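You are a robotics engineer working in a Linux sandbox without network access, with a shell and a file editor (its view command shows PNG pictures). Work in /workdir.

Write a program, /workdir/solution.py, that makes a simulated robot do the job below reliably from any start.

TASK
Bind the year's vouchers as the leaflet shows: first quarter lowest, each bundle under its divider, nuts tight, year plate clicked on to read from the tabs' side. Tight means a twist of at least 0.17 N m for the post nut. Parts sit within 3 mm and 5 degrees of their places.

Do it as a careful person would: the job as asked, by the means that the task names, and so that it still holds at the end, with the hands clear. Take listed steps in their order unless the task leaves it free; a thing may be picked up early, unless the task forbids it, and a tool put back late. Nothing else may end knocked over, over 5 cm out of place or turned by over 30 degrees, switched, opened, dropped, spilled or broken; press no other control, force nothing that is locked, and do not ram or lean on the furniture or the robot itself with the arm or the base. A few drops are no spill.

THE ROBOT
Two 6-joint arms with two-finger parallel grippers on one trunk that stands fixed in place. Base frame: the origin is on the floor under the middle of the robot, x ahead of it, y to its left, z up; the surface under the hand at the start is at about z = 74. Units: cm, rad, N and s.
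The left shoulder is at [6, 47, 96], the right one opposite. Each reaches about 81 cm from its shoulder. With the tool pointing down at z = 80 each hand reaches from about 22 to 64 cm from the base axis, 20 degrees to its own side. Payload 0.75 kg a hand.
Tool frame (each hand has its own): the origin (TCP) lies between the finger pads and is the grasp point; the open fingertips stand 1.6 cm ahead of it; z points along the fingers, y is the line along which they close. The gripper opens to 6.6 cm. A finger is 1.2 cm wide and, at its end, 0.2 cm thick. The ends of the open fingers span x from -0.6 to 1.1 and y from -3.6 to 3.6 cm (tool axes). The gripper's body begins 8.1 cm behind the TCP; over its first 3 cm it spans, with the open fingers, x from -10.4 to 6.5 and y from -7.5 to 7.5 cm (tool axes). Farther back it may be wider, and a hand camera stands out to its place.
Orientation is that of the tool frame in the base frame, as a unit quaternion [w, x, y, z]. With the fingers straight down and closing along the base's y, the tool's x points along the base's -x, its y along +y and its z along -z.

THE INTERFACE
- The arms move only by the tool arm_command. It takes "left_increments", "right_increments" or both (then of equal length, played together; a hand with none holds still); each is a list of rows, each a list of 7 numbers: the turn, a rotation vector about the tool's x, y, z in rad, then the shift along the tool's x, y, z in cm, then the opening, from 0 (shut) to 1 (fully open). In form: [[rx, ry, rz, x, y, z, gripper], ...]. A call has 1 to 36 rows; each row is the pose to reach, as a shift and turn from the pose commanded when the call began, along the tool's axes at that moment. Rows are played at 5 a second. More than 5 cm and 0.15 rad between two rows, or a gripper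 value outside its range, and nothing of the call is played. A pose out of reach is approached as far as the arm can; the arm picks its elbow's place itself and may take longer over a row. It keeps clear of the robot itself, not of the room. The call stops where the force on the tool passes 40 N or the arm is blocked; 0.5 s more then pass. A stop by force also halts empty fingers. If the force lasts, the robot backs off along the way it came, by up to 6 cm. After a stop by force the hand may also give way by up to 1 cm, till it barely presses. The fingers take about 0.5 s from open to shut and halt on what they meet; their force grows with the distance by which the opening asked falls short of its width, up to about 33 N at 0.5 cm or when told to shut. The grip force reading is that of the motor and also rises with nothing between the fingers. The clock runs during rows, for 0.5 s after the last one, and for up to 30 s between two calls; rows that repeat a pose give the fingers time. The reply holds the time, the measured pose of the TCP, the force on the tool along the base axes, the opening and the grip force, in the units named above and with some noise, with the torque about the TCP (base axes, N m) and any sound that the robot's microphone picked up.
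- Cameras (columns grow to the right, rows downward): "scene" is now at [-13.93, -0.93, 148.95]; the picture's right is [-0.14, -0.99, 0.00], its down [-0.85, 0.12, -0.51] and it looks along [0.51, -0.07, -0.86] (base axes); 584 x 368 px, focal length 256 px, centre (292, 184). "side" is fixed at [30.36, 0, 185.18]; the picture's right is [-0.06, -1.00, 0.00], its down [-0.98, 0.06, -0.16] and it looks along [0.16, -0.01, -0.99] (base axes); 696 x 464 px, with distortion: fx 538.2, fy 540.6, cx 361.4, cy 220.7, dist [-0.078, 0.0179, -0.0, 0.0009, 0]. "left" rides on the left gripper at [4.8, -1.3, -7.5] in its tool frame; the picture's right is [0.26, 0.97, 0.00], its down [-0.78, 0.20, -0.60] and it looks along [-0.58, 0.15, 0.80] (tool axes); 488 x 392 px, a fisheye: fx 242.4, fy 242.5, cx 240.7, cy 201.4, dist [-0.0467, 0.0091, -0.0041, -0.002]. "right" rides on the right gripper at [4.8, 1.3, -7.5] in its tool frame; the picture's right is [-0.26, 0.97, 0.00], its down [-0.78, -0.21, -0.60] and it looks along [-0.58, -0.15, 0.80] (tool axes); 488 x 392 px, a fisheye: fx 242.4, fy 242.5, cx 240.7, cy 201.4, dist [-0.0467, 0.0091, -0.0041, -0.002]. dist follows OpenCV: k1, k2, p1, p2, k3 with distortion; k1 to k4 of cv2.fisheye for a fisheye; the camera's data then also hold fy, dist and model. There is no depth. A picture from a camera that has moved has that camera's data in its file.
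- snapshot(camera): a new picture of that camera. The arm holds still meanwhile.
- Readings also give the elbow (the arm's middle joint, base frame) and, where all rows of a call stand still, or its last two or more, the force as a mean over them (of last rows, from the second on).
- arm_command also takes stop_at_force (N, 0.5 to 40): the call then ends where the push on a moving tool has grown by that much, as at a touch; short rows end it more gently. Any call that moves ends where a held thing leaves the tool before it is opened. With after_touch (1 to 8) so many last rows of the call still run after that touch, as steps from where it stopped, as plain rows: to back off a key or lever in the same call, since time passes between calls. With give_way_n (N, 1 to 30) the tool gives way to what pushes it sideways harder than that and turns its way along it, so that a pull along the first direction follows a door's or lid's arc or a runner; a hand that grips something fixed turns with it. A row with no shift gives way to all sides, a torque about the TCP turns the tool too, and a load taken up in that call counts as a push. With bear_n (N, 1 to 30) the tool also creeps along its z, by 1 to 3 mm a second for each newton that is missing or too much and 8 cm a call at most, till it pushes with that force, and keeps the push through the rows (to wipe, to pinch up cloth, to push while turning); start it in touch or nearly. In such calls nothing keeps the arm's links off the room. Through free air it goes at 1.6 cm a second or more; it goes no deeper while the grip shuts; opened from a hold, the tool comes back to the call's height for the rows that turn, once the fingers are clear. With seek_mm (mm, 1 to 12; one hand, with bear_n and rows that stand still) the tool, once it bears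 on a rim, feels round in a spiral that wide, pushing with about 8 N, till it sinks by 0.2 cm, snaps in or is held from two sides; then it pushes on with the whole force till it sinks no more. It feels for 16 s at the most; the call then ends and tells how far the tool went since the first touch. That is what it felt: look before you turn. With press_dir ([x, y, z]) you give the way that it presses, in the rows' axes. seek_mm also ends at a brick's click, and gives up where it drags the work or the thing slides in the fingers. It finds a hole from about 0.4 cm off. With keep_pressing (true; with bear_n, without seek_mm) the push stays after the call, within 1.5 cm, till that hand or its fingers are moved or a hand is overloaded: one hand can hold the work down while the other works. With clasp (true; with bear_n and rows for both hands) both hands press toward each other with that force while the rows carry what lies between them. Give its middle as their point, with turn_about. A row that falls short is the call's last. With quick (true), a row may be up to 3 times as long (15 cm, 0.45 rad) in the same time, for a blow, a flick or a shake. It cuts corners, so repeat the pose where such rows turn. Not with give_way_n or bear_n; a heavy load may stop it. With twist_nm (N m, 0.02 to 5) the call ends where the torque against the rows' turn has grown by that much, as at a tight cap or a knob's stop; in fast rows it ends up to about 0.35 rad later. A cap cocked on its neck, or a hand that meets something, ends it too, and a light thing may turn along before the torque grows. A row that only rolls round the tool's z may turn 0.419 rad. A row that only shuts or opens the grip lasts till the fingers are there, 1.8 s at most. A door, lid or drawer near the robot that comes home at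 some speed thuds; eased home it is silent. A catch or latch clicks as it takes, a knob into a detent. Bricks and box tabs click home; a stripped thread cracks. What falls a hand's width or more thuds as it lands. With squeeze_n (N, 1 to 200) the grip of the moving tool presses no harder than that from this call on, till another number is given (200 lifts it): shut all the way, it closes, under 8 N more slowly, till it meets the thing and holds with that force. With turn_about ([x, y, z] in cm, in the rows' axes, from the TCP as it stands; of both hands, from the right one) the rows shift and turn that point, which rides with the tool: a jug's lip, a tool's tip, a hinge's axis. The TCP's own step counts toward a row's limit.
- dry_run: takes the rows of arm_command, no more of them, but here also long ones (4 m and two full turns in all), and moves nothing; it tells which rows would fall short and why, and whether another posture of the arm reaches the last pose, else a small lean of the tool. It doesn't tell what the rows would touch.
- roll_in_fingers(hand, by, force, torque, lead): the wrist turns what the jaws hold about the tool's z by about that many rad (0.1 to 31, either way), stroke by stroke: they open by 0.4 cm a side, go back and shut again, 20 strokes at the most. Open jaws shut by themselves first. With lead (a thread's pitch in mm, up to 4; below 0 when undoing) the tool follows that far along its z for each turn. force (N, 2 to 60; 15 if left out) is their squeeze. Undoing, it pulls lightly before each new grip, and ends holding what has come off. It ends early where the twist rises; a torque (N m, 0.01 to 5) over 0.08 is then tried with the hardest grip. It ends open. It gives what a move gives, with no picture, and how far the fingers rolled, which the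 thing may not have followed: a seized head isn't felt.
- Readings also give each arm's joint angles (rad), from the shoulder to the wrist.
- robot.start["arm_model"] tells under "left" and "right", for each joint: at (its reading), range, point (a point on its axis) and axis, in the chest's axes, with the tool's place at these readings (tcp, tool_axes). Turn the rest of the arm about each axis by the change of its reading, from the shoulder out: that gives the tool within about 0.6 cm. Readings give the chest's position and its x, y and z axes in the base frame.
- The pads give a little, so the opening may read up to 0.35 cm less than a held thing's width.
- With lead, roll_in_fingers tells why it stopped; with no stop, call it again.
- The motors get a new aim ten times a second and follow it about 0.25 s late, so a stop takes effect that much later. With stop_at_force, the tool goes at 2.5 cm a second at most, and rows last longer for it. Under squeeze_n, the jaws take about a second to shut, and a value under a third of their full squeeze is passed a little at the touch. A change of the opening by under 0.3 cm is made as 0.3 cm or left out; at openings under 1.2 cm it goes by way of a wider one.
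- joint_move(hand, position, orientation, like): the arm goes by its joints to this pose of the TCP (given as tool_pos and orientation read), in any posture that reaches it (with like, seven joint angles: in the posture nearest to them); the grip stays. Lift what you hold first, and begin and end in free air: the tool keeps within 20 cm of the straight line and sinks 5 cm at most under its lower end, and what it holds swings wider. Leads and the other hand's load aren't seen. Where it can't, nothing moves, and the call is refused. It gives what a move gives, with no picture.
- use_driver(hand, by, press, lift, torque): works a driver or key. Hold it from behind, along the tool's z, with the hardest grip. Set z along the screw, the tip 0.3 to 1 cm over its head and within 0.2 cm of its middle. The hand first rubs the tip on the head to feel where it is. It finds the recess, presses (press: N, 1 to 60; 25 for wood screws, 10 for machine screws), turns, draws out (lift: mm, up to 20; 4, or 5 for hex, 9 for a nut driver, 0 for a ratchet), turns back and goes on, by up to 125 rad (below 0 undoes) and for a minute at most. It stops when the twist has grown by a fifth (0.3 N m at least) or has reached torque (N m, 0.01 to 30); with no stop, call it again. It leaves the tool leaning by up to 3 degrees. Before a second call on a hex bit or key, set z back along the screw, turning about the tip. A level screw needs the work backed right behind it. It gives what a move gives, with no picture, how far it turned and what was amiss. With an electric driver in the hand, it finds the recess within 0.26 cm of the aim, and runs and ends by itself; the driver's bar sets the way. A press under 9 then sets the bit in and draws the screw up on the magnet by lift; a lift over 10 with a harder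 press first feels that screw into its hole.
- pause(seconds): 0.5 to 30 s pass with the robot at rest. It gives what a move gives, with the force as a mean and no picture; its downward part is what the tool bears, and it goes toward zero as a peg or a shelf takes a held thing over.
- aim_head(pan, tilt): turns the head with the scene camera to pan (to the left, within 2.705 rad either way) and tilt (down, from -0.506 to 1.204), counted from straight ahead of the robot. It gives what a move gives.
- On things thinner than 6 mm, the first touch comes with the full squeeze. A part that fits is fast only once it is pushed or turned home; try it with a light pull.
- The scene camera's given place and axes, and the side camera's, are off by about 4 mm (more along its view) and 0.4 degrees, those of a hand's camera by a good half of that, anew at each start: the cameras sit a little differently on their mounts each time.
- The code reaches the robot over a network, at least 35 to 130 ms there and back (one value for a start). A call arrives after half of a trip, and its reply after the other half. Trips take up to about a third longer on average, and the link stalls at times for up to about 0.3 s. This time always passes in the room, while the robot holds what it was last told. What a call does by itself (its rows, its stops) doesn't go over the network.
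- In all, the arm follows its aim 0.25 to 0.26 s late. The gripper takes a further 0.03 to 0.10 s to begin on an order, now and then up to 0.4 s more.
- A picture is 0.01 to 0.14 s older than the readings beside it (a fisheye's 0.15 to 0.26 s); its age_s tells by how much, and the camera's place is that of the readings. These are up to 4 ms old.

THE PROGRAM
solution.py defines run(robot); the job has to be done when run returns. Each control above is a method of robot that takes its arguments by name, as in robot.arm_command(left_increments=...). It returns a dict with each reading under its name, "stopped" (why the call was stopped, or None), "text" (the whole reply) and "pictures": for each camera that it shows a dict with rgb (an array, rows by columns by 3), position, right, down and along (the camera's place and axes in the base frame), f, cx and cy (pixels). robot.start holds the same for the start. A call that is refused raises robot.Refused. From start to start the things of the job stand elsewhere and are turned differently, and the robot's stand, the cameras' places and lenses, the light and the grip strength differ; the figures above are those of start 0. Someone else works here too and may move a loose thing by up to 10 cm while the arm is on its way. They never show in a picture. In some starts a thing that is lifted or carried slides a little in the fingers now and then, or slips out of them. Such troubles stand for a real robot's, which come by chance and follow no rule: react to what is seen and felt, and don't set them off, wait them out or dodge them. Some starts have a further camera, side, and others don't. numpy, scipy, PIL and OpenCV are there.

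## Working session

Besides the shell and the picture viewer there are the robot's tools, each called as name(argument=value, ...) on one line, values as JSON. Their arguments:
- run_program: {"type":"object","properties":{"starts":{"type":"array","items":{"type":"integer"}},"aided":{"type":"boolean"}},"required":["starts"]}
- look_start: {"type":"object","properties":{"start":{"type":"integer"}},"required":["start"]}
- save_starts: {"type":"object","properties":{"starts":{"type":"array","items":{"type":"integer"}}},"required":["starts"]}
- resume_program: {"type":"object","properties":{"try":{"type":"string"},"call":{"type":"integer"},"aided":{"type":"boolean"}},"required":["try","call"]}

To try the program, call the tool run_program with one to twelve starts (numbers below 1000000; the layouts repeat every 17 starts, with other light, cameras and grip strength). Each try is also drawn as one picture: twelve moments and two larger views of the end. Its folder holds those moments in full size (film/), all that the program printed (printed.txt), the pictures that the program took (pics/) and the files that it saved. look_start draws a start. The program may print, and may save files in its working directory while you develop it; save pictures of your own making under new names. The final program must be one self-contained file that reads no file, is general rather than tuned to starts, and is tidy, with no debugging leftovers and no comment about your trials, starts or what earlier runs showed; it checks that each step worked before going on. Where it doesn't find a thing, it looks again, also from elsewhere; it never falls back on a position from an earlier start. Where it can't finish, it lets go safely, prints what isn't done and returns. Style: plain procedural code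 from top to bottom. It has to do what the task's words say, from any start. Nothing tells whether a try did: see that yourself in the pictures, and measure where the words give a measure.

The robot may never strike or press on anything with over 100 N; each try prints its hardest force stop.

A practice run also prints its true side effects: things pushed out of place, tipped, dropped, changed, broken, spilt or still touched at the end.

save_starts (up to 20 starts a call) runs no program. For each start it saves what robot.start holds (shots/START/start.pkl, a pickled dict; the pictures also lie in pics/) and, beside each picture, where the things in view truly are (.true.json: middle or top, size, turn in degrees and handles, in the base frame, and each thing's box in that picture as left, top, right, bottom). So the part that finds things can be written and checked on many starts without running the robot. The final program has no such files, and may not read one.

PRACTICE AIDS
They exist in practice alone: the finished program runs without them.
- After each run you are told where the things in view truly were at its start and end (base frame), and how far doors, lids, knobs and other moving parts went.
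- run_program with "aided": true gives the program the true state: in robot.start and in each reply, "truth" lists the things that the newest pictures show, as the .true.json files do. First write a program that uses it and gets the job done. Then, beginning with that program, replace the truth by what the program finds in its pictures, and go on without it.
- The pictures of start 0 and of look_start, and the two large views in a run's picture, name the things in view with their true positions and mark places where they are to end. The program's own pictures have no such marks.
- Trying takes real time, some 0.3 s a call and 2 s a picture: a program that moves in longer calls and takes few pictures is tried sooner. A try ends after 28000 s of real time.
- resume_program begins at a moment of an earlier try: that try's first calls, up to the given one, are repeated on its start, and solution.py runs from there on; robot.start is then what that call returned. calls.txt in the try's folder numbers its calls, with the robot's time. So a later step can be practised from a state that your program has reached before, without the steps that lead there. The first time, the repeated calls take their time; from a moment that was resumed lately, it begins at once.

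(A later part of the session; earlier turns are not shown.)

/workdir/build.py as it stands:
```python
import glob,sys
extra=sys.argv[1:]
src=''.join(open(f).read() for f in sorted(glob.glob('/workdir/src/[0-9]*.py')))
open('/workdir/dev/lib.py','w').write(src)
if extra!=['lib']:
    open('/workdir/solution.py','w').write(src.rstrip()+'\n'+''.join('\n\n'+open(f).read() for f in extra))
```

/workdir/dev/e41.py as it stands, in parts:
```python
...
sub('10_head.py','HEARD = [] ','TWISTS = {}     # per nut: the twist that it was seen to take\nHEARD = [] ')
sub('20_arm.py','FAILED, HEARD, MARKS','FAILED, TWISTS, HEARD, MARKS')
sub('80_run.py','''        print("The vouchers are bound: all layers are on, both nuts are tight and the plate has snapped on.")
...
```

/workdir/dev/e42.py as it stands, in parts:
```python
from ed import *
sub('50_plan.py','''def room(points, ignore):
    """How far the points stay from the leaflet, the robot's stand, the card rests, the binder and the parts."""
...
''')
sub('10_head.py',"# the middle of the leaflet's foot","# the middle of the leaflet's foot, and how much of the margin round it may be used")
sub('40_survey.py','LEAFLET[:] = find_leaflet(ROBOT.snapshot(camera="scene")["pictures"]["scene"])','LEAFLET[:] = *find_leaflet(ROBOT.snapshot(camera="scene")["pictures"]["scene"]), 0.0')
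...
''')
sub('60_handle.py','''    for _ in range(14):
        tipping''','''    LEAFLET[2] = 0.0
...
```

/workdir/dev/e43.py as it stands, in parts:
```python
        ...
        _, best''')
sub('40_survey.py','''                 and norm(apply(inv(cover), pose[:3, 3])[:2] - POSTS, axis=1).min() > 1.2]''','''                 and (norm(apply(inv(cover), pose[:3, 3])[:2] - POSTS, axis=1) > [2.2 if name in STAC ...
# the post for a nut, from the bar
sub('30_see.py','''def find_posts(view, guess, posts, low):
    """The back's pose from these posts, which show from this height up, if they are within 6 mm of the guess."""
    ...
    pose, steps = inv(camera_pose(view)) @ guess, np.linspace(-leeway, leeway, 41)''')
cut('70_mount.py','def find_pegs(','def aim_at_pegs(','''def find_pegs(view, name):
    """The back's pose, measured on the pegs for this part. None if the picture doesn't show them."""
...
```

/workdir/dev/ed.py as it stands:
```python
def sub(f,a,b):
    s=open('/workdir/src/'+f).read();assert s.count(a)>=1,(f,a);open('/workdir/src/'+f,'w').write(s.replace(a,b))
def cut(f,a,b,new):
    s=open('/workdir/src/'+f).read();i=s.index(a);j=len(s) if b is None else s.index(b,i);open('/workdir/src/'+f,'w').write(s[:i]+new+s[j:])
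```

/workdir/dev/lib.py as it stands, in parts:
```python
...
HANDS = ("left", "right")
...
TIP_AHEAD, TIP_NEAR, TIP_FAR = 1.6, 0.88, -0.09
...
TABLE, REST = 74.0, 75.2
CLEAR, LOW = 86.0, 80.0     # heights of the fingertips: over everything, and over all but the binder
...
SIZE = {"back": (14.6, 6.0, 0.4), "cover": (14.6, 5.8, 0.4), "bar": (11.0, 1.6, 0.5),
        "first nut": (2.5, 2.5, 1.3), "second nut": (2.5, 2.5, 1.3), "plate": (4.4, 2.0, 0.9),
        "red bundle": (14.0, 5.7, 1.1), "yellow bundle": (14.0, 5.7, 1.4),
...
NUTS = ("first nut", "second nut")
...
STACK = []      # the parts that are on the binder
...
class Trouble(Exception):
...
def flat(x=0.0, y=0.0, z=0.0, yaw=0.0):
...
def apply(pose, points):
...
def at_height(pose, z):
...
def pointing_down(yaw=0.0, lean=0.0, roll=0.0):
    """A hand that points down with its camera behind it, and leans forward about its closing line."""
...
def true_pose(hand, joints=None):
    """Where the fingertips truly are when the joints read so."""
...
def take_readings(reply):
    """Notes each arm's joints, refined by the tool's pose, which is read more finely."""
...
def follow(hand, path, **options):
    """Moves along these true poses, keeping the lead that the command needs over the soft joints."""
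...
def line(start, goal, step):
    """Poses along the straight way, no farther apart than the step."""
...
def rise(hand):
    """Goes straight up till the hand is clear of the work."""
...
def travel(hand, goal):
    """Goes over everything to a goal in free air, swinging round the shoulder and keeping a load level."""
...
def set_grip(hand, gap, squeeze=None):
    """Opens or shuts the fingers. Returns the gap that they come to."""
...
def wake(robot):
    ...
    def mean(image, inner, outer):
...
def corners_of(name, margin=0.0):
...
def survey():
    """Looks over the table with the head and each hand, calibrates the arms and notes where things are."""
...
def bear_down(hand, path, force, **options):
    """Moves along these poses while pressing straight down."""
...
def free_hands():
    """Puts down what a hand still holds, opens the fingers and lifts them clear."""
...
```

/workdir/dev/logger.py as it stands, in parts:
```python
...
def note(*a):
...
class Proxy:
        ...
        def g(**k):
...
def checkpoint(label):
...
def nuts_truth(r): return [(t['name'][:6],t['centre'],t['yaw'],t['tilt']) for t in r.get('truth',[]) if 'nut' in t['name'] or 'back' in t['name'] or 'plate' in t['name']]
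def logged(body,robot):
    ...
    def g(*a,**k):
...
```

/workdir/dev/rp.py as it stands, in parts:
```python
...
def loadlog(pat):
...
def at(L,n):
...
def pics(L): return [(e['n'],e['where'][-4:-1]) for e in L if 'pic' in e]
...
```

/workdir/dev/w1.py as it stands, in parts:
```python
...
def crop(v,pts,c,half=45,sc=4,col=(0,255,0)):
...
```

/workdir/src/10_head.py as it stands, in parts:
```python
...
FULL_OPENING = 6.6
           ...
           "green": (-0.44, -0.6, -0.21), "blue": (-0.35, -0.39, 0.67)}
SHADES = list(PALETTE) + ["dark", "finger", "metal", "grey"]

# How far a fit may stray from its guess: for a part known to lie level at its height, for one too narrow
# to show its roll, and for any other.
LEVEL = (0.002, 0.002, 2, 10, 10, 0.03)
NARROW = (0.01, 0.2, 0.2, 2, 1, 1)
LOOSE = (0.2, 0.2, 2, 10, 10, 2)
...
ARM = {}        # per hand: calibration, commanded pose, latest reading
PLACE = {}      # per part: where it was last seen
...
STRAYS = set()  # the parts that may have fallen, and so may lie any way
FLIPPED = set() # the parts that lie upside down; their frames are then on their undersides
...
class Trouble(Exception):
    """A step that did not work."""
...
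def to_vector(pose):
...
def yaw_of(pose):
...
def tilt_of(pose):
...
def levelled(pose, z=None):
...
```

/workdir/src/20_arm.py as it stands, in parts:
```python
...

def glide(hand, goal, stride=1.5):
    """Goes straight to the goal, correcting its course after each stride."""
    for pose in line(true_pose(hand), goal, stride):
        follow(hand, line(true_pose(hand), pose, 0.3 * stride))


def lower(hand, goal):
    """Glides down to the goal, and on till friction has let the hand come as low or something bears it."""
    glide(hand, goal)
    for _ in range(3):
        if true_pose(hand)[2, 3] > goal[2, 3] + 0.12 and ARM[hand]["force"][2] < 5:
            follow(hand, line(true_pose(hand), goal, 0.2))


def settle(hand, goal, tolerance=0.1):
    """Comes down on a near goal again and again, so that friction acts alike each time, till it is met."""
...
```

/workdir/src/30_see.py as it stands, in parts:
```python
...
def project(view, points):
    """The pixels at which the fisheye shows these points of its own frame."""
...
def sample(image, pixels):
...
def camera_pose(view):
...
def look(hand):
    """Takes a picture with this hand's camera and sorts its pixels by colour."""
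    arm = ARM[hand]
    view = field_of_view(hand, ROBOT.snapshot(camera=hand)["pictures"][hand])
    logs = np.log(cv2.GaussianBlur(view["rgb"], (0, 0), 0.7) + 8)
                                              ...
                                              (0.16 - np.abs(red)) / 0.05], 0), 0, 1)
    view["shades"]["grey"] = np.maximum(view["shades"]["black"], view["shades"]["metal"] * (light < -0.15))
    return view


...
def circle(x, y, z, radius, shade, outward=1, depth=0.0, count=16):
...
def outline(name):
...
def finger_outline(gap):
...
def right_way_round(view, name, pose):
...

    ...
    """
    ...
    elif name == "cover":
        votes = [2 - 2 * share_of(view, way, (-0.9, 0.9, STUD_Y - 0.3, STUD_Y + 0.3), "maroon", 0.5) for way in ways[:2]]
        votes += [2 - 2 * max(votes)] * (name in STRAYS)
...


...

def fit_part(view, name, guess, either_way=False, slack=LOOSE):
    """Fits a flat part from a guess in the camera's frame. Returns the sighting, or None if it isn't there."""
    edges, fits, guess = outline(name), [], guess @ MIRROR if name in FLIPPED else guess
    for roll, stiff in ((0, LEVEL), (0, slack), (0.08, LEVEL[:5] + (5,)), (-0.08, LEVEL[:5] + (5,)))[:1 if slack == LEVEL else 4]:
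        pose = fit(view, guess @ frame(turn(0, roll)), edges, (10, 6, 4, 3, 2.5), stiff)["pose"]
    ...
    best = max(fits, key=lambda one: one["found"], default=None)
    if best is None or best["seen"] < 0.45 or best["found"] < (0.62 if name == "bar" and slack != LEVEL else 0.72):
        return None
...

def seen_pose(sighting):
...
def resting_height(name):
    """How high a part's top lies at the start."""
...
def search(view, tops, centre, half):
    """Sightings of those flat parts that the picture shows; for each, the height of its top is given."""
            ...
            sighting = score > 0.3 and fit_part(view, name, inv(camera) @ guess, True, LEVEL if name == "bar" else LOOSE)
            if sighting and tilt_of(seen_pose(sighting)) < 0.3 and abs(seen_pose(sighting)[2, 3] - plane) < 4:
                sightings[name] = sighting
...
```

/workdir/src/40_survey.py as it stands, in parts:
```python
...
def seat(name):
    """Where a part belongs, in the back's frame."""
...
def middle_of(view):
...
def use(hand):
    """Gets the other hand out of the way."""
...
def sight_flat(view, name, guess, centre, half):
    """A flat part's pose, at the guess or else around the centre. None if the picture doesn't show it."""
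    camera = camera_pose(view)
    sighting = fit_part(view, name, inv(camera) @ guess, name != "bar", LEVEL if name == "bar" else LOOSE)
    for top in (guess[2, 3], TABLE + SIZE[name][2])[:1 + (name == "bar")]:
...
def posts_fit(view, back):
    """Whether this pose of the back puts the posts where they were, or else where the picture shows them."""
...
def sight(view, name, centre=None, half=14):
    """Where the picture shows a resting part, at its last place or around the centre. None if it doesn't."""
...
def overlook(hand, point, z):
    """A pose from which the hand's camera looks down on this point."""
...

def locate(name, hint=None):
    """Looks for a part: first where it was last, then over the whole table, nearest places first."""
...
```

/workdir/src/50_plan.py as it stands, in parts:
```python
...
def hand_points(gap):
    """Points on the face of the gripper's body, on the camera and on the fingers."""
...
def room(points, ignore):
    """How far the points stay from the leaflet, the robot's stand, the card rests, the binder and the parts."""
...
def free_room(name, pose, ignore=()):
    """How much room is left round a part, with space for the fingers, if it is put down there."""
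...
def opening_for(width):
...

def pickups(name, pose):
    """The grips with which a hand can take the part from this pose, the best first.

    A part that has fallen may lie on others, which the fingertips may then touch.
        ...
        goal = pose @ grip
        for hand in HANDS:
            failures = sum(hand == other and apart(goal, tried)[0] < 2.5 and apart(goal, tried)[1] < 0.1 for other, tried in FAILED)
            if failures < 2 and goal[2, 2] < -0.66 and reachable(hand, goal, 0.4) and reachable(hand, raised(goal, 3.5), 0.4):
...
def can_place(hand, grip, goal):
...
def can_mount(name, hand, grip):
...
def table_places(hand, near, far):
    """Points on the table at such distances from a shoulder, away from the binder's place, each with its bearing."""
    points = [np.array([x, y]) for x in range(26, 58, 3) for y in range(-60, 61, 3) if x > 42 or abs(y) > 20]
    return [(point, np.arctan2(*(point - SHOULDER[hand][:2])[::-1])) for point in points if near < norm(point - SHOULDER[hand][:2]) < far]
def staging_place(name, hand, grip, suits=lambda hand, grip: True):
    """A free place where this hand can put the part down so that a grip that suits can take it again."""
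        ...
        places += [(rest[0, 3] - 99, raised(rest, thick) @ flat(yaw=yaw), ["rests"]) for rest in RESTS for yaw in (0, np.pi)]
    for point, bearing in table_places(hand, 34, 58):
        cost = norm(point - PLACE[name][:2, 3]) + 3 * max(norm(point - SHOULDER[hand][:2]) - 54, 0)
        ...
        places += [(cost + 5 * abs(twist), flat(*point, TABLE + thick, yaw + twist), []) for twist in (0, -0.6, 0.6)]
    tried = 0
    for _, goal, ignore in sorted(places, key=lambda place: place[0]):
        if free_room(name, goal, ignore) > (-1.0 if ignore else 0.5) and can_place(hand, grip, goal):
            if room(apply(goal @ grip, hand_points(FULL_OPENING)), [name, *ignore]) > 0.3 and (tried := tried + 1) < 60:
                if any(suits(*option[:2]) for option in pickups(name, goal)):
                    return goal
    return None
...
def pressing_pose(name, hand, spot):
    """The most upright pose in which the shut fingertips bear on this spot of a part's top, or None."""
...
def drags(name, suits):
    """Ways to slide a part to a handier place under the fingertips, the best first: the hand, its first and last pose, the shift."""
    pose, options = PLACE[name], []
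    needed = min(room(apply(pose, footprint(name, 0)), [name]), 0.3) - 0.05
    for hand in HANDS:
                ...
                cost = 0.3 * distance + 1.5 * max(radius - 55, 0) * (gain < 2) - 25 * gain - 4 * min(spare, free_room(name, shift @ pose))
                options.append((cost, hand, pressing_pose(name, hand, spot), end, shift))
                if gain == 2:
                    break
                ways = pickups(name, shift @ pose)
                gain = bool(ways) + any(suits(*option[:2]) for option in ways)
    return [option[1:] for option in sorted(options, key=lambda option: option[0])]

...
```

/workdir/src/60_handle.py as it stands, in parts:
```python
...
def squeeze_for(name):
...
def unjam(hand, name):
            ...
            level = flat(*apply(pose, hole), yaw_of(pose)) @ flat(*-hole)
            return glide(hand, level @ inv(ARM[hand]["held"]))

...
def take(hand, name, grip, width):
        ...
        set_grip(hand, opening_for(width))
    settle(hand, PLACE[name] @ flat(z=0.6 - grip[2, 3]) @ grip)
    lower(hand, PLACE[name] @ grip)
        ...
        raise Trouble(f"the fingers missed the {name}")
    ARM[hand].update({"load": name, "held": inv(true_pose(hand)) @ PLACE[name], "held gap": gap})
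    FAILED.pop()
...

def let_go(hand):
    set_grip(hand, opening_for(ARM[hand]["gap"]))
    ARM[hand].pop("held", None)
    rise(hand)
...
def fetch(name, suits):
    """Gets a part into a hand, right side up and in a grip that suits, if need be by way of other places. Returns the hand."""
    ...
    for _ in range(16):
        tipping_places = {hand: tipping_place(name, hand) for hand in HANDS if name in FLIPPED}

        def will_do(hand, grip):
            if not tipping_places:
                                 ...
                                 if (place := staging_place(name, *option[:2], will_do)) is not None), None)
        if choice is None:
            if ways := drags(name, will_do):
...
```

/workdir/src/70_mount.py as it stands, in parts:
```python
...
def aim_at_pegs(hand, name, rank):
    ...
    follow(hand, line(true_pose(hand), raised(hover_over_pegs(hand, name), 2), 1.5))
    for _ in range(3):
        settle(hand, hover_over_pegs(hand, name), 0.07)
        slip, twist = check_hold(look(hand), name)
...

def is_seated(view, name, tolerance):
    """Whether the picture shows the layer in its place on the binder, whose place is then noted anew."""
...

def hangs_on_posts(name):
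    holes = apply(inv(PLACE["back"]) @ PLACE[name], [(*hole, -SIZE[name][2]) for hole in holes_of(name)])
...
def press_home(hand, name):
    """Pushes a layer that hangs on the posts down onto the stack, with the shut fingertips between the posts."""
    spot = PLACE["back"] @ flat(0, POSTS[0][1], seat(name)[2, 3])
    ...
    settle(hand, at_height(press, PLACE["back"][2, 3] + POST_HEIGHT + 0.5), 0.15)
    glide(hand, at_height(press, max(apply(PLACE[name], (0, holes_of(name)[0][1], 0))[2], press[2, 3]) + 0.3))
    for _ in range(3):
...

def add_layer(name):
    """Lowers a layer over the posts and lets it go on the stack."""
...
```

View /workdir/pics/a.png

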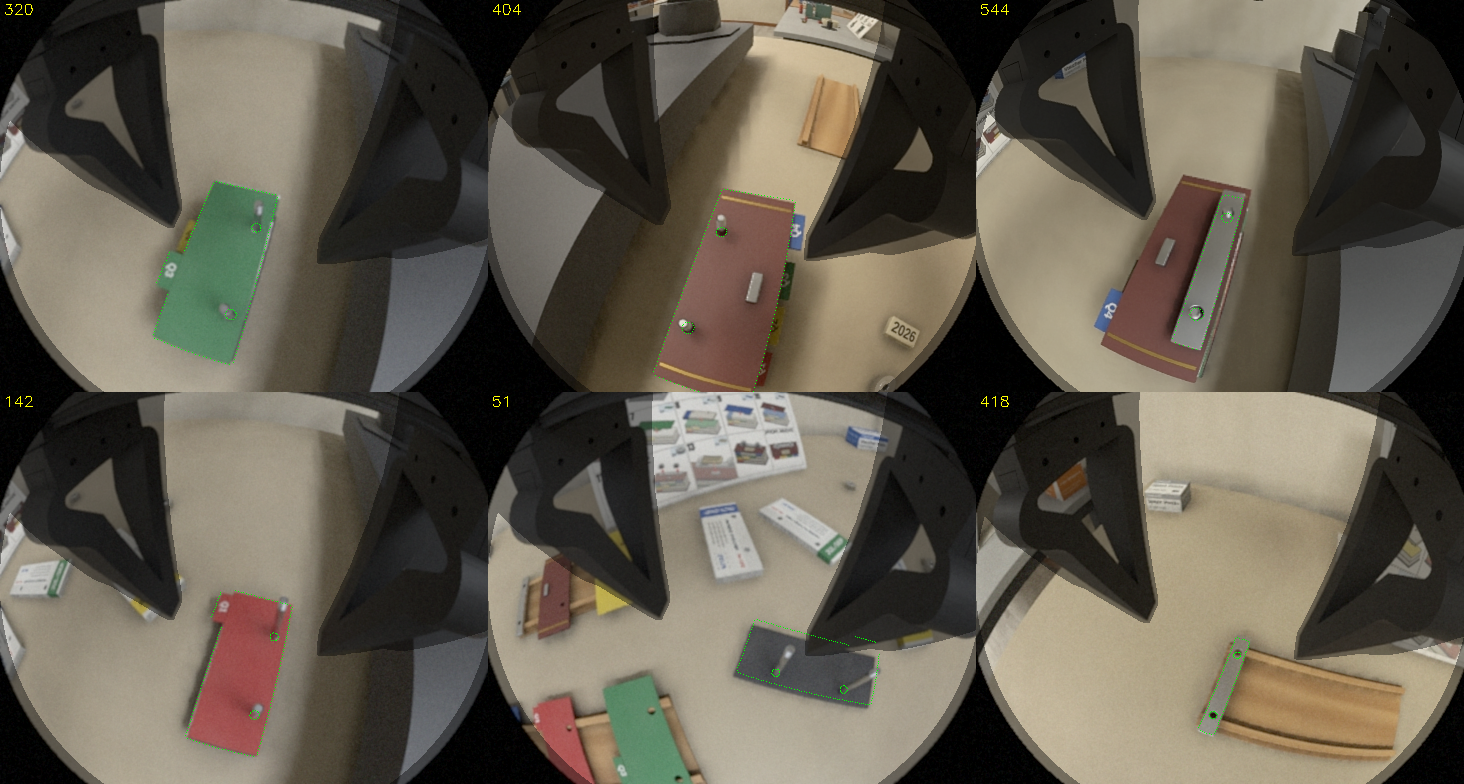

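```bash
cd /workdir/dev && cat > w7.py <<'EOF'
from rp import *
import glob
UP=(0.002,0.002,2,10,10,1.0)
for d in sorted(glob.glob('/workdir/runs/03[12]_*')):
    pat=d.split('/')[-1];L=loadlog(pat);P=pics(L);E={e['n']:e for e in L};rows=[]
    for n,w in P:
        if E[n]['args']['camera']=='scene' or w[-1] not in('locate','confirm_place'): continue
        t=[t for t in E[n]['reply'].get('truth',[]) if t['name']=='clamp bar' and t['centre'][2]<76 and t['tilt']<3]
        if not t: continue
        v=at(L,n);cam=camera_pose(v);t=t[0];g=flat(*t['centre'][:2],t['centre'][2]+.25,np.radians(t['yaw']))
        if norm((g-cam)[:3,3])>27 or sample(v['open'],project(v,apply(inv(cam)@g,corners_of('bar')[None]))).mean()<.5: continue
        r=[]
        for z in (75.7,74.5):
            s=search(v,{'bar':z},g[:2,3],5).get('bar')
            f=s and fit_part(v,'bar',s['pose'],False,UP)
            r+=[s['found'] if s else 0,f['found'] if f else 0,(seen_pose(f)[2,3]-g[2,3]) if f else np.nan]
        rows.append((n,norm((g-cam)[:3,3]),*r))
    print(pat[-2:],len(rows));
    for r in rows[:2]+rows[-3:]: print('  ',np.round(r,2))
EOF
python3 w7.py 2>&1 | cut -c1-100
```

```text
21 8
   [167.    26.14   0.89   0.91  -0.09   0.77   0.92  -0.11]
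   [213.   26.1   0.    0.    nan   0.    0.    nan]
   [361.    23.95   0.83   0.86  -0.39   0.83   0.86  -0.4 ]
   [364.    20.16   0.88   0.88   0.03   0.     0.      nan]
   [366.    12.14   0.95   0.95   0.08   0.     0.      nan]
24 5
   [178.    22.42   0.     0.      nan   0.79   0.96  -0.13]
   [350.    22.26   0.85   0.86   0.21   0.     0.      nan]
   [352.    14.84   0.     0.      nan   0.     0.      nan]
   [379.    20.37   0.92   0.92   0.04   0.     0.      nan]
   [381.    12.67   0.94   0.94   0.1    0.     0.      nan]
32 13
   [241.    22.98   0.91   0.93  -1.16   0.     0.      nan]
   [283.    22.76   0.74   0.78  -0.12   0.     0.      nan]
   [603.    13.85   0.83   0.87   0.19   0.     0.      nan]
   [608.    18.73   0.91   0.91   0.12   0.     0.      nan]
   [610.    13.35   0.84   0.82   0.17   0.     0.      nan]
35 9
   [214.    25.51   0.85   0.86  -0.09   0.73   0.87  -0.11]
   [413.    21.6    0.82   0.88   0.29   0.     0.      nan]
   [453.    20.99   0.89   0.92   0.19   0.74   0.92   0.2 ]
   [456.    17.41   0.93   0.92   0.11   0.     0.      nan]
   [458.    13.02   0.94   0.94   0.08   0.     0.      nan]
39 14
   [211.    25.93   0.87   0.88  -0.1    0.77   0.89  -0.12]
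   [213.    22.6    0.88   0.88  -0.04   0.79   0.9   -0.1 ]
   [563.    21.22   0.93   0.95   0.13   0.     0.      nan]
   [567.    20.32   0.97   0.95   0.12   0.     0.      nan]
   [569.    13.85   0.96   0.95   0.1    0.     0.      nan]
51 6
   [239.    24.68   0.91   0.91   0.03   0.76   0.9   -0.17]
   [241.    22.28   0.89   0.91   0.16   0.     0.      nan]
   [433.    15.39   0.     0.      nan   0.     0.      nan]
   [467.    21.23   0.92   0.93   0.14   0.     0.      nan]
   [469.    13.2    0.91   0.91   0.07   0.     0.      nan]
19 6
   [215.    22.52   0.     0.      nan   0.     0.      nan]
   [406.    23.45   0.     0.      nan   0.     0.      nan]
   [503.    26.09   0.73   0.75   0.43   0.     0.      nan]
   [506.    19.73   0.83   0.86   0.     0.     0.      nan]
   [508.    14.33   0.92   0.91   0.11   0.     0.      nan]
25 7
   [220.    22.17   0.92   0.93  -0.13   0.94   0.94  -0.19]
   [396.    23.09   0.89   0.89   0.17   0.     0.      nan]
   [509.    24.5    0.86   0.92  -0.13   0.8    0.92  -0.15]
   [512.    20.1    0.88   0.92  -0.09   0.     0.      nan]
   [514.    12.64   0.93   0.93   0.05   0.     0.      nan]
27 8
   [180.    23.88   0.     0.      nan   0.     0.      nan]
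   [196.    26.32   0.75   0.8    0.33   0.76   0.8    0.36]
   [441.    19.95   0.95   0.94   0.16   0.     0.      nan]
   [445.    18.94   0.96   0.95   0.11   0.     0.      nan]
   [447.    14.92   0.98   0.98   0.04   0.     0.      nan]
28 4
   [444.    23.26   0.     0.      nan   0.     0.      nan]
   [446.    14.83   0.     0.      nan   0.     0.      nan]
   [446.    14.83   0.     0.      nan   0.     0.      nan]
   [481.    22.05   0.87   0.89   0.04   0.     0.      nan]
   [483.    13.23   0.94   0.94   0.09   0.     0.      nan]
29 50
   [186.    26.96   0.86   0.93   0.13   0.75   0.93   0.1 ]
   [188.    22.45   0.     0.      nan   0.     0.      nan]
   [564.    21.29   0.84   0.88   0.11   0.     0.      nan]
   [567.    20.93   0.89   0.91   0.27   0.77   0.9    0.16]
   [569.    13.13   0.93   0.93   0.1    0.     0.      nan]
33 4
   [395.    22.12   0.75   0.8    0.19   0.     0.      nan]
   [397.    15.03   0.     0.      nan   0.     0.      nan]
   [397.    15.03   0.     0.      nan   0.     0.      nan]
   [429.    21.09   0.91   0.9    0.15   0.73   0.9    0.15]
   [431.    12.24   0.86   0.86   0.11   0.     0.      nan]
```

```bash
cd /workdir/dev && cat > e44.py <<'EOF'
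from ed import *
sub('10_head.py','''# How far a fit may stray from its guess: for a part known to lie level at its height, for one too narrow
# to show its roll, and for any other.
LEVEL = (0.002, 0.002, 2, 10, 10, 0.03)
''','''# How far a fit may stray from its guess: for a part that lies level at a known height or at any height,
# for one too narrow to show its roll, and for any other.
LEVEL = (0.002, 0.002, 2, 10, 10, 0.03)
FLOATING = (0.002, 0.002, 2, 10, 10, 1)
''')
sub('10_head.py','["dark", "finger", "metal", "grey"]','["dark", "finger", "metal", "grey", "reddish"]')
sub('30_see.py','''    view["shades"]["grey"] =''','''    view["shades"]["reddish"] = np.clip((red - 0.05) / 0.15, 0, 1)
    view["shades"]["grey"] =''')
sub('30_see.py','STUD_Y + 0.3), "maroon", 0.5)','STUD_Y + 0.3), "reddish", 0.5)')
sub('30_see.py','def fit_part(view, name, guess, either_way=False, slack=LOOSE):','def fit_part(view, name, guess, either_way=False, slack=LOOSE, needed=0.72):')
sub('30_see.py','[:1 if slack == LEVEL else 4]:','[:{LEVEL: 1, FLOATING: 2}.get(slack, 4)]:')
sub('30_see.py','(0.62 if name == "bar" and slack != LEVEL else 0.72):','(0.62 if name == "bar" and slack != LEVEL else needed):')
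sub('30_see.py','''            if sighting and tilt_of''','''            if sighting and name == "bar":
                sighting = fit_part(view, name, sighting["pose"], slack=FLOATING)
            if sighting and tilt_of''')
sub('40_survey.py','name != "bar", LEVEL if name == "bar" else LOOSE)','name != "bar", FLOATING if name == "bar" else LOOSE)')
cut('40_survey.py','def locate(',None,'''def look_for(name, point):
    """Looks down on this point with the hand of its side. Returns the part's pose, or None."""
    hand = "left" if point[1] > 0 else "right"
    use(hand)
    rise(hand)
    set_grip(hand, FULL_OPENING)
    travel(hand, overlook(hand, point, 88))
    view = look(hand)
    return sight(view, name, middle_of(view), 18)


def locate(name, hint=None):
    """Looks for a part: first where it was last, then over the whole table, nearest places first.

    What is seen from afar is looked at again from above, and counts only as a last resort if it isn't seen then.
    """
    hint = (PLACE[name] if name in PLACE else PLACE.get(hint, flat(50)))[:2, 3]
    points, doubtful = [np.array([x, y]) for x in (29, 46, 63) for y in range(-56, 57, 14)], []
    for point in [hint] + sorted(points, key=lambda point: norm(point - hint)):
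        pose = look_for(name, point)
        if pose is not None and norm(pose[:2, 3] - point) > 7:
            doubtful.append(pose)
            PLACE[name] = pose
            pose = look_for(name, pose[:2, 3])
        if pose is not None:
            PLACE[name] = pose
            return
        if sum(norm((other - doubtful[-1])[:2, 3]) < 2 for other in doubtful) > 1:
            return
        STRAYS.update({name} & set(PLACE))
    if not doubtful:
        raise Trouble(f"the {name} is nowhere to be seen")
''')
cut('70_mount.py','def is_seated(','def hangs_on_posts(','''def is_seated(view, name, pressed):
    """Whether the picture shows the layer in its place on the binder, whose place is then noted anew.

    None if it doesn't show the layer. One that was felt to be down need not look quite so.
    """
    goal = PLACE["back"] @ seat(name)
    pose = sight_flat(view, name, goal, goal[:2, 3], 4)
    if pose is None and (sighting := fit_part(view, name, inv(camera_pose(view)) @ goal, slack=FLOATING, needed=0.6)):
        pose = seen_pose(sighting)
    note('seated', name, None if pose is None else to_vector(inv(goal) @ pose) * [57, 57, 57, 10, 10, 10])
    if pose is None:
        return None
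    PLACE[name] = pose @ flat(yaw=np.pi) if name == "bar" and abs(yaw_of(inv(goal) @ pose)) > np.pi / 2 else pose
    back, leeway = levelled(PLACE[name] @ inv(seat(name)), PLACE["back"][2, 3]), 2.4 if pressed else 1
    if name in FLIPPED or tilt_of(pose) > 0.05 * leeway or abs(pose[2, 3] - goal[2, 3]) > 0.35 * leeway or not posts_fit(view, back):
        return False
    if name != "bar":
        PLACE["back"] = back
    return True


''')
sub('70_mount.py','''    """Pushes a layer that hangs on the posts down onto the stack, with the shut fingertips between the posts."""''','''    """Pushes a layer that hangs on the posts down, with the shut fingertips between them. True if it came to the stack."""''')
cut('70_mount.py','    for _ in range(3):\n        bear_down(hand, [true_pose(hand)] * 8, 5)','def add_layer(','''    for force in (5, 8, 8):
        bear_down(hand, [true_pose(hand)] * 8, force)
        note('home', true_pose(hand)[2, 3] - press[2, 3], ARM[hand]['force'])
        if down := true_pose(hand)[2, 3] < press[2, 3] + 0.3:
            break
    rise(hand)
    set_grip(hand, FULL_OPENING)
    return down


def see_home(view, name):
    """Whether a layer is in its place on the binder. One that hangs on the posts is pressed down first."""
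    seated = is_seated(view, name, False)
    if seated is False and hangs_on_posts(name):
        pressed = press_home(view["hand"], name)
        seated = is_seated(look(view["hand"]), name, pressed)
    return bool(seated)


''')
EOF
python3 e44.py; cd ..; python3 build.py lib; cd dev; ./nt.sh 032_start28 249 'hover\|pegs\| in ' | head -12; python3 - <<'EOF'
from rp import *
L=loadlog('032_start28')
print([(n,w[-1][:4]) for n,w in pics(L) if 249<n<330])
for e in L:
    if 252<e['n']<268 or 286<e['n']<293:
        r=e['reply'];h='right' if 'right_increments' in e['args'] else 'left'
        print(e['n'],e['where'][-3:-1],h,r.get(h+'_tool_pos'),r.get(h+'_force'),r.get(h+'_finger_gap'),[(t['centre'],t['yaw']) for t in r.get('truth',[]) if 'green v' in t['name']] if 'pic' in e else '')
EOF
```

```text
== 032_start28
[249] seated yellow divider [0. 0. -0. -0.36 0.27 1.45]
[249] DONE yellow divider ([30.2, -1.7, 77.3], 90.0, 0) ([29.7, -1.6, 78.1], 90.0, 0)
[249] CHECKPOINT yellow divider t=589
[264] take TROUBLE the fingers missed the green bundle
[264] RECOVER the fingers missed the green bundle
[274] seated green bundle None
[277] locate green bundle [56.09 0.16 74.92 165.87 0. ] ([56.1, 0.1, 74.5], 166.0, 0)
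[291] take TROUBLE the fingers missed the green bundle
[291] RECOVER the fingers missed the green bundle
[300] seated green bundle None
[305] locate green bundle [55.85 2.33 75. 163.4 0. ] ([55.9, 2.1, 74.5], 163.0, 0)
[(252, 'conf'), (254, 'conf'), (274, 'look'), (277, 'loca'), (281, 'conf'), (283, 'conf'), (300, 'look'), (305, 'loca'), (308, 'conf'), (310, 'conf'), (319, 'aim_'), (325, 'aim_'), (327, 'goes')]
253 ['approach', 'follow'] left [52.08, -1.59, 79.03] [-4.6, 6.0, 2.2] 6.54 
254 ['approach', 'confirm_place'] left None None None [([56.7, -1.7, 74.5], 172.0)]
255 ['settle', 'follow'] left [52.34, -1.28, 77.11] [0.3, -0.5, 1.0] 6.54 
256 ['take', 'settle'] left [52.67, -1.0, 76.88] [0.5, -1.8, 2.0] 6.54 
257 ['take', 'settle'] left [52.36, -1.37, 76.93] [-0.9, 0.1, 3.3] 6.56 
258 ['take', 'settle'] left [51.94, -1.08, 76.15] [-1.0, -0.6, -0.4] 6.54 
259 ['take', 'settle'] left [52.26, -1.12, 76.62] [0.8, -0.1, 1.3] 6.54 
260 ['take', 'settle'] left [52.35, -1.24, 76.91] [0.0, -1.6, 0.6] 6.54 
261 ['glide', 'follow'] left [52.43, -1.4, 76.92] [-2.9, 2.6, 4.6] 6.56 
262 ['lower', 'follow'] left [52.45, -1.47, 76.9] [-2.4, 2.8, 9.5] 6.58 
263 ['take', 'set_grip'] left [52.89, -1.17, 76.92] [-3.5, 4.7, 9.3] 0.02 
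264 ['take', 'set_grip'] left [52.02, -2.1, 76.87] [1.1, -4.2, 8.8] 6.59 
265 ['free_hands', 'set_grip'] left [52.01, -2.1, 76.87] [1.7, -5.2, 9.0] 6.59 
266 ['rise', 'follow'] left [51.58, -1.04, 83.37] [0.8, -1.1, -3.5] 6.59 
267 ['rise', 'follow'] left [51.77, -1.19, 87.22] [1.3, -0.1, -3.1] 6.59 
287 ['take', 'settle'] left [54.46, 0.26, 77.0] [0.8, -1.5, 0.5] 6.59 
288 ['glide', 'follow'] left [54.45, 0.04, 77.03] [-2.2, 1.3, 2.7] 6.59 
289 ['lower', 'follow'] left [54.57, -0.09, 76.97] [-0.5, -0.3, 10.2] 6.59 
290 ['take', 'set_grip'] left [55.29, 0.56, 77.0] [-3.0, 5.1, 8.6] 0.0 
291 ['take', 'set_grip'] left [54.31, -0.5, 76.97] [-1.2, -1.4, 8.5] 6.58 
292 ['free_hands', 'set_grip'] left [54.31, -0.5, 76.97] [-1.0, -0.8, 8.2] 6.58 
```

```bash
cd /workdir/dev && cat > w8.py <<'EOF'
from rp import *
L=loadlog(sys.argv[1]);h=sys.argv[2];name=sys.argv[3];ims=[]
for a in sys.argv[4:]:
    n0,n1=map(int,a.split('-'))
    v=at(L,n0);pose=sight(v,name);t=v['truth'][name];print('seen',pose[:3,3],np.degrees([yaw_of(pose),tilt_of(pose)]).round(1),t['centre'],t['yaw'],'before',PLACE[name][:3,3],np.degrees(yaw_of(PLACE[name])).round(1))
    im=(255*(v['rgb']/255)**.7).astype(np.uint8)
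    for q in project(v,apply(inv(camera_pose(v))@pose,outline(name)[:,:3])): cv2.circle(im,tuple(np.round(q).astype(int)),0,(255,0,0),-1)
    for q in project(v,apply(inv(ARM[h]['mount']),finger_outline(v['gap'])[:,:3])): cv2.circle(im,tuple(np.round(q).astype(int)),0,(0,255,0),-1)
    ims.append(np.ascontiguousarray(im[::-1,::-1]))
    for e in L:
        if n0-1<=e['n']<=n1 and 'pic' not in e:
            take_readings(e['reply']);T=inv(pose)@true_pose(h);g=ARM[h]['gap']/2
            print(e['n'],e['where'][-2],apply(T,[(TIP_NEAR,g,0),(TIP_NEAR,-g,0)]).ravel().round(2),'lean %.2f'%np.arccos(-T[2,2]),ARM[h]['force'])
sv('a',ims,3)
EOF
python3 w8.py 032_start28 left 'green bundle' 254-263 283-290 310-316
```

```text
seen [56.58 -2.14 75.16] [169.7   0. ] [56.7, -1.7, 74.5] 172.0 before [56.65 -1.58 75.06] 172.0
253 follow [ 4.02 -2.87  2.25  4.04  3.67  2.17] lean 0.72 [-4.6  6.   2.2]
255 follow [ 3.83 -3.21  0.31  3.85  3.33  0.27] lean 0.72 [ 0.3 -0.5  1. ]
256 settle [ 3.58 -3.54  0.07  3.53  3.    0.04] lean 0.72 [ 0.5 -1.8  2. ]
257 settle [ 3.8  -3.13  0.13  3.79  3.43  0.09] lean 0.73 [-0.9  0.1  3.3]
258 settle [ 4.29 -3.34 -0.65  4.27  3.2  -0.71] lean 0.71 [-1.  -0.6 -0.4]
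259 settle [ 3.96 -3.36 -0.18  3.95  3.18 -0.24] lean 0.71 [ 0.8 -0.1  1.3]
260 settle [ 3.83 -3.26  0.13  3.86  3.27  0.04] lean 0.71 [ 0.  -1.6  0.6]
261 follow [ 3.71 -3.11  0.11  3.72  3.45  0.09] lean 0.73 [-2.9  2.6  4.6]
262 follow [ 3.62 -3.06  0.12  3.73  3.52  0.05] lean 0.73 [-2.4  2.8  9.5]
263 set_grip [ 3.29 -0.15  0.11  3.29 -0.13  0.11] lean 0.74 [-3.5  4.7  9.3]
seen [56.1   0.27 75.04] [165.6   0. ] [56.1, 0.1, 74.5] 166.0 before [56.13  0.22 75.01] 165.6
282 follow [ 1.6  -3.15  2.35  1.63  3.44  2.32] lean 0.60 [-4.6  5.7  0.8]
284 follow [ 1.26 -3.22  0.24  1.28  3.37  0.22] lean 0.60 [-5.7  7.   1.3]
285 settle [ 1.45 -3.7  -0.4   1.38  2.89 -0.42] lean 0.60 [-0.3 -1.2 -0.6]
286 settle [ 1.32 -3.29  0.34  1.32  3.3   0.32] lean 0.60 [-2.7  3.4  1.6]
287 settle [ 1.37 -3.22  0.12  1.37  3.37  0.1 ] lean 0.60 [ 0.8 -1.5  0.5]
288 follow [ 1.3  -2.99  0.12  1.34  3.6   0.16] lean 0.61 [-2.2  1.3  2.7]
289 follow [ 1.1  -2.9   0.07  1.18  3.69  0.09] lean 0.62 [-0.5 -0.3 10.2]
290 set_grip [ 0.6  -0.41  0.11  0.6  -0.41  0.11] lean 0.62 [-3.   5.1  8.6]
seen [55.85  2.26 75.04] [163.3   0. ] [55.9, 2.1, 74.5] 163.0 before [55.88  2.23 75.05] 163.4
309 follow [ 1.18 -2.83  4.11  1.2   3.76  4.19] lean 0.47 [-6.2  6.9  1. ]
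311 follow [ 1.26 -3.03  0.65  1.3   3.56  0.69] lean 0.46 [ 2.  -0.3  1. ]
312 settle [ 1.39 -3.73  0.09  1.33  2.86  0.05] lean 0.45 [ 0.  -0.4  1.4]
313 settle [ 1.53 -3.36  0.21  1.52  3.23  0.18] lean 0.44 [-0.3 -0.6  1.4]
314 follow [ 1.46 -3.31 -0.76  1.45  3.28 -0.77] lean 0.45 [0.1 0.6 1.8]
315 set_grip [ 1.47 -2.76 -0.88  1.5   2.86 -0.89] lean 0.45 [-5.8  5.4  2.8]
316 follow [ 2.06 -3.09  1.91  2.05  2.53  1.79] lean 0.41 [ 2.  -1.8 -3.8]
```

View /workdir/pics/a.png

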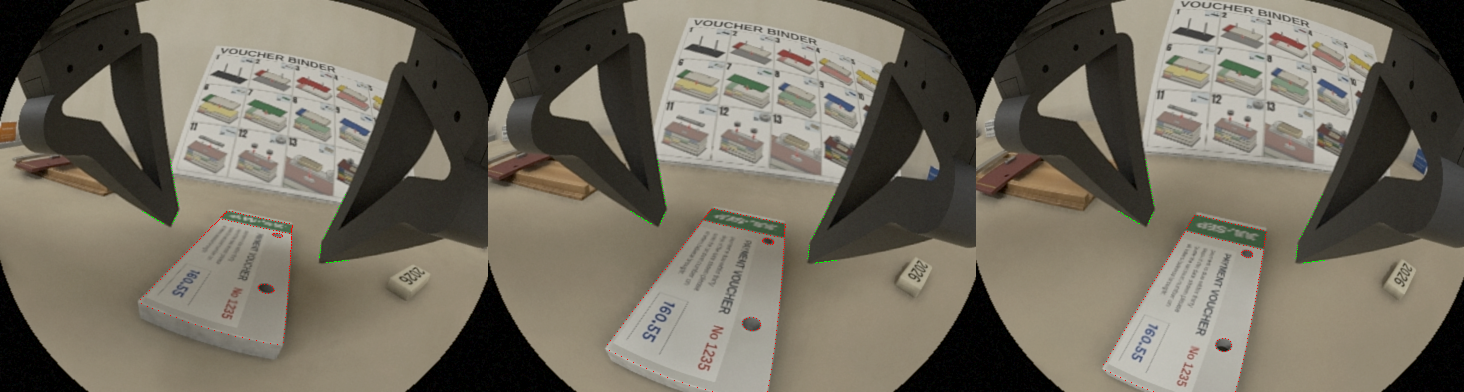

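```bash
cd /workdir/dev && cat > e45.py <<'EOF'
from ed import *
cut('60_handle.py','    settle(hand, PLACE[name] @ flat(z=0.6 - grip[2, 3]) @ grip)','    ARM[hand].update({"load"','''    goal, sink = PLACE[name] @ grip, -apply(grip, (TIP_NEAR, 0, 0))[2]
    settle(hand, PLACE[name] @ flat(z=sink + 0.55) @ grip)
    lower(hand, goal, 0.9)
    if true_pose(hand)[2, 3] > goal[2, 3] + max(sink - 0.2, 0.5) or not width - 0.6 < (gap := set_grip(hand, 0, squeeze_for(name))) < width + 0.3:
        note('missed', true_pose(hand)[2, 3] - goal[2, 3], ARM[hand]['gap'])
        let_go(hand, width)
        return False
''')
sub('60_handle.py','''def let_go(hand):
    set_grip(hand, opening_for(ARM[hand]["gap"]))
''','''def let_go(hand, width=None):
    set_grip(hand, opening_for(width or ARM[hand]["gap"]))
''')
sub('20_arm.py','def glide(hand, goal, stride=1.5):','def glide(hand, goal, stride):')
sub('20_arm.py','''def lower(hand, goal):''','''def lower(hand, goal, stride=1.5):''')
sub('20_arm.py','''    glide(hand, goal)
''','''    glide(hand, goal, stride)
''')
sub('60_handle.py','glide(hand, level @ inv(ARM[hand]["held"]))','glide(hand, level @ inv(ARM[hand]["held"]), 1.5)')
sub('70_mount.py','press[2, 3]) + 0.3))','press[2, 3]) + 0.3), 1.5)')
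# staging
sub('50_plan.py','''def pickups(name, pose):
    """The grips with which a hand can take the part from this pose, the best first.
''','''def pickups(name, pose, suits=lambda hand, grip: True):
    """The grips that suit and with which a hand can take the part from this pose, the best first.
''')
sub('50_plan.py','''        for hand in HANDS:
            failures''','''        for hand in filter(lambda hand: suits(hand, grip), HANDS):
            failures''')
sub('50_plan.py','''    points = [np.array([x, y]) for x in range(26, 58, 3) for y in range(-60, 61, 3) if x > 42 or abs(y) > 20]''','''    points = [np.array([x, y]) for x in range(26, 58, 3) for y in range(-60, 61, 3) if x > (36 if STACK else 42) or abs(y) > 20]''')
sub('50_plan.py','table_places(hand, 34, 58):','table_places(hand, 34, 66):')
cut('50_plan.py','    tried = 0\n','    return None','''    for _, goal, ignore in sorted(places, key=lambda place: place[0]):
        if can_place(hand, grip, goal) and free_room(name, goal, ignore) > (-1.0 if ignore else 0.5):
            if room(apply(goal @ grip, hand_points(FULL_OPENING)), [name, *ignore]) > 0.3 and pickups(name, goal, suits):
                return goal
''')
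sub('50_plan.py','''    pose, options = PLACE[name], []
''','''    pose, options, least = PLACE[name], [], 2 * bool(pickups(name, PLACE[name]))
''')
sub('50_plan.py','''                options.append((cost, hand, pressing_pose(name, hand, spot), end, shift))
                if gain == 2:
                    break
                ways = pickups(name, shift @ pose)
                gain = bool(ways) + any(suits(*option[:2]) for option in ways)
''','''                options += [(cost, hand, pressing_pose(name, hand, spot), end, shift)] * (gain >= least)
                if gain == 2:
                    break
                gain = 2 if pickups(name, shift @ pose, suits) else int(not least and bool(pickups(name, shift @ pose)))
''')
cut('60_handle.py','        def will_do(hand, grip):','        if choice is None:','''        verdicts = {}

        def will_do(hand, grip):
            if tipping_places:
                return tipping_places[hand] is not None and can_place(hand, grip, tipping_places[hand])
            if (key := (hand, grip.tobytes())) not in verdicts:
                verdicts[key] = suits(hand, grip)
            return verdicts[key]

        options = pickups(name, PLACE[name])
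        kinds = [(hand, round(grip[2, 2], 2)) for hand, grip, _ in options]
        unlike = [option for index, option in enumerate(options) if index < 3 or kinds[index] not in kinds[:index]]
        choice = next(((option, None) for option in options if will_do(*option[:2])), None)
        choice = choice or next(((option, place) for option in unlike if (place := staging_place(name, *option[:2], will_do)) is not None), None)
''')
sub('60_handle.py','''if name in FLIPPED}

        verdicts''','''if name in FLIPPED}
        verdicts''')
EOF
python3 e45.py; cd ..; python3 build.py lib; cd dev; cat > w9.py <<'EOF'
from rp import *
L=loadlog('032_start29')
class Stop(Exception): pass
def fake(*a): print('  ->',[x if isinstance(x,str) else (np.round(x[:3,3],1),round(float(np.arccos(abs(x[2,2]))),2)) if hasattr(x,'shape') else x for x in a]);return True
def put(h,n,g): fake(h,n,g);PLACE[n]=g
def dr(n,h,a,b,s): fake('drag',h,s);PLACE[n]=s@PLACE[n]
lib.take=fake;lib.put_down=put;lib.drag=dr
for x in ((50.7,-27),(66,-35),(45,-50)):
    v=at(L,786);PLACE['second nut']=flat(*x,75.3);t0=time.time()
    print(fetch('second nut',lambda h,g:can_mount('second nut',h,g)),time.time()-t0)
print([(n,[t['centre'] for t in next(e for e in L if e['n']==n)['reply']['truth'] if 'nut' in t['name'] and t['centre'][0]>35]) for n,w in pics(L) if 845<n<866])
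EOF
python3 w9.py | sed 's/np.float..//g;s/array//g'; python3 sh.py 1 032_start29:849,852,855
```

```text
  -> ['right', 'second nut', (([ 0. ,  0. , -0.9]), 0.0), 2.5]
  -> ['right', 'second nut', (([38. ,  0. , 75.3]), 0.0)]
  -> ['left', 'second nut', (([ 0. ,  0. , -0.9]), 0.0), 2.5]
left 4.717559576034546
  -> ['right', 'second nut', (([ 0.4,  0.1, -0.8]), 0.15), 2.5]
  -> ['right', 'second nut', (([38. ,  0. , 75.3]), 0.0)]
  -> ['left', 'second nut', (([ 0. ,  0. , -0.9]), 0.0), 2.5]
left 4.754788160324097
  -> ['right', 'second nut', (([ 0. ,  0. , -0.9]), 0.0), 2.5]
  -> ['right', 'second nut', (([38. ,  0. , 75.3]), 0.0)]
  -> ['left', 'second nut', (([ 0. ,  0. , -0.9]), 0.0), 2.5]
left 4.709185361862183
[(849, [[55.7, -27.3, 75.3]]), (853, [[55.7, -27.3, 75.3]]), (856, [[55.7, -27.3, 75.3]]), (859, [[55.7, -27.3, 75.3]]), (862, [[55.7, -27.3, 75.3]]), (865, [[55.7, -27.3, 75.3]])]Traceback (most recent call last):
  File "/workdir/dev/sh.py", line 5, in <module>
    for n in ns.split(','): ims.append(show(at(L,int(n)),float(sys.argv[1])))
                                            ~~^^^^^^^^^^
  File "/workdir/dev/rp.py", line 9, in at
    e=next(e for e in L if e['n']==n and 'pic' in e)
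StopIteration
```

View /workdir/pics/a.png

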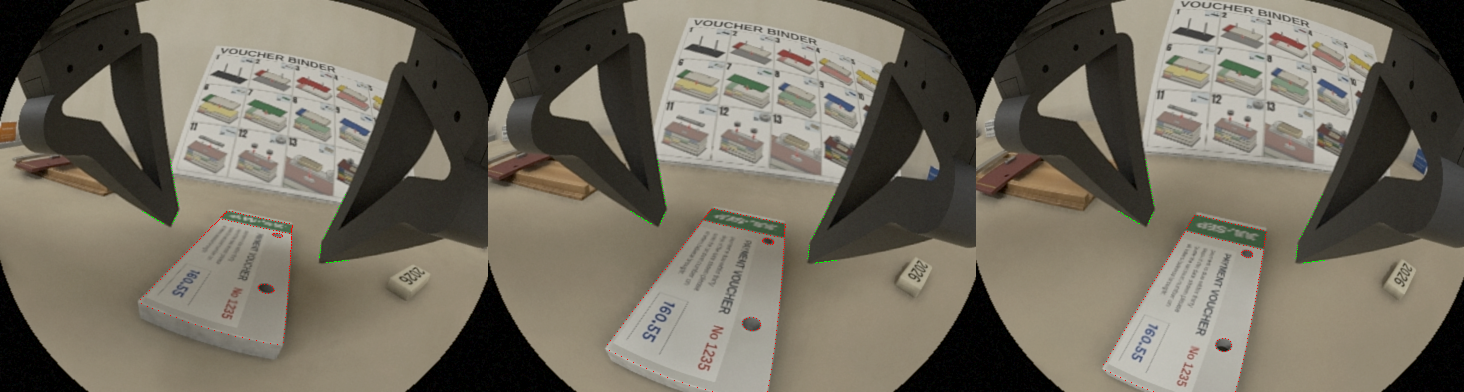

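```bash
cd /workdir/dev && cat > w10.py <<'EOF'
from w1 import *
L=loadlog('032_start29');ims=[]
for n,w in pics(L):
    if n<845: continue
    t=[t for t in next(e for e in L if e['n']==n)['reply']['truth'] if 'nut' in t['name'] and t['centre'][0]>35]
    if not t: continue
    v=at(L,n);q=apply(inv(camera_pose(v)),t[0]['centre']);px=project(v,q)
    if norm(q)<28 and sample(v['open'],px[None,None])[0,0]>.5 and len(ims)<8:
        im=crop(v,[],px,30,3);s=dict(v,rgb=np.clip((v['tones'][...,2]-v['tones'][...,1]+.1)*700,0,255)[...,None].repeat(3,2));ims.append(np.vstack([im,crop(s,[],px,30,3)]));print(n,norm(q).round(),t[0]['yaw'])
sv('a',ims,8)
EOF
python3 w10.py
```

```text
849 20.0 -7.0
853 23.0 -7.0
856 21.0 -7.0
859 27.0 -7.0
862 25.0 -7.0
```

View /workdir/pics/a.png

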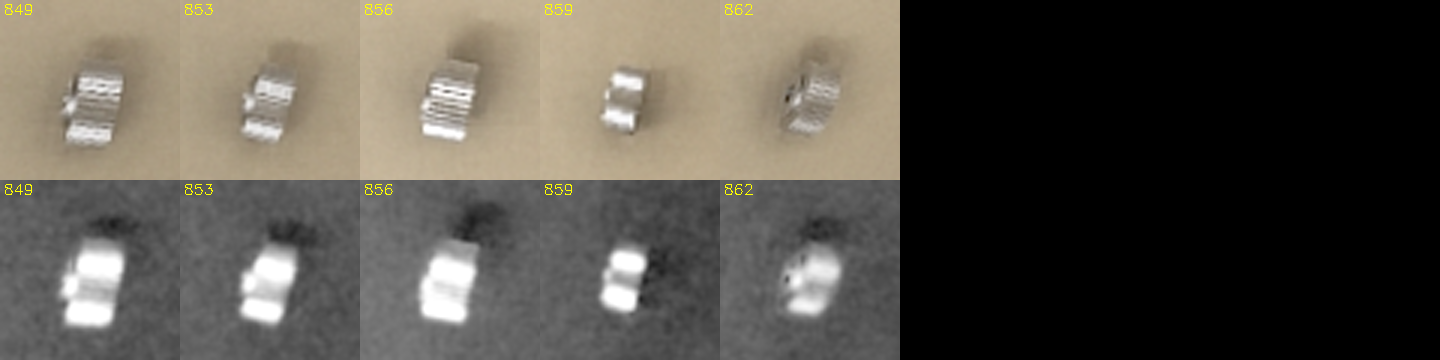

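```bash
cd /workdir && cat > dev/tumble.py <<'EOF'
# practice: a small part is let go tilted, on purpose
def tumble(name,lean,across=False):
    hand=fetch(name,lambda h,g:-g[2,2]>.95 and (name in NUTS or (abs(g[0,1])>.5)==across));arm=ARM[hand]
    pts=[(norm(p-PLACE[name][:2,3]),p,b) for p,b in table_places(hand,54,62) if abs(p[1])<50]
    for _,p,b in sorted(pts,key=lambda x:x[0]):
        pose=flat(*p,TABLE+3.4,b)@pointing_down(0,lean)
        if room(apply(pose,hand_points(5)),[name])>.5 and free_room(name,flat(*p,75))>1.5: break
    travel(hand,at_height(flat(*p,0,b)@pointing_down(0,.5),CLEAR))
    follow(hand,line(true_pose(hand),at_height(pose,CLEAR),2));follow(hand,line(true_pose(hand),pose,1));lower(hand,pose)
    set_grip(hand,6.6);arm.pop('held');follow(hand,line(true_pose(hand),at_height(pose,CLEAR),1))
    PLACE[name]=flat(*p,resting_height(name));return hand,p
EOF
cat > dev/x40.py <<'EOF'
def body(robot):
    wake(robot);survey();checkpoint('survey');rng=np.random.default_rng(int(PLACE['back'][0,3]*1000))
    for name,lean,across in ((NUTS[0],1.25,0),(NUTS[1],1.45,0),('plate',1.3+.2*rng.random(),bool(rng.integers(2)))):
        try: hand,p=tumble(name,lean,across)
        except Trouble as t: note('T',t);free_hands();continue
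        for d in ((0,0),(-7,4),(2,-8)):
            travel(hand,overlook(hand,p+d,88 if d[0] else 82));look(hand)
        note('TUMBLED',name,lean,across,p,nuts_truth(_LOG[-1]['reply']));checkpoint(name)
def run(robot): logged(body,robot)
EOF
python3 build.py dev/logger.py dev/tumble.py dev/x40.py
```

```text
(no output)
```

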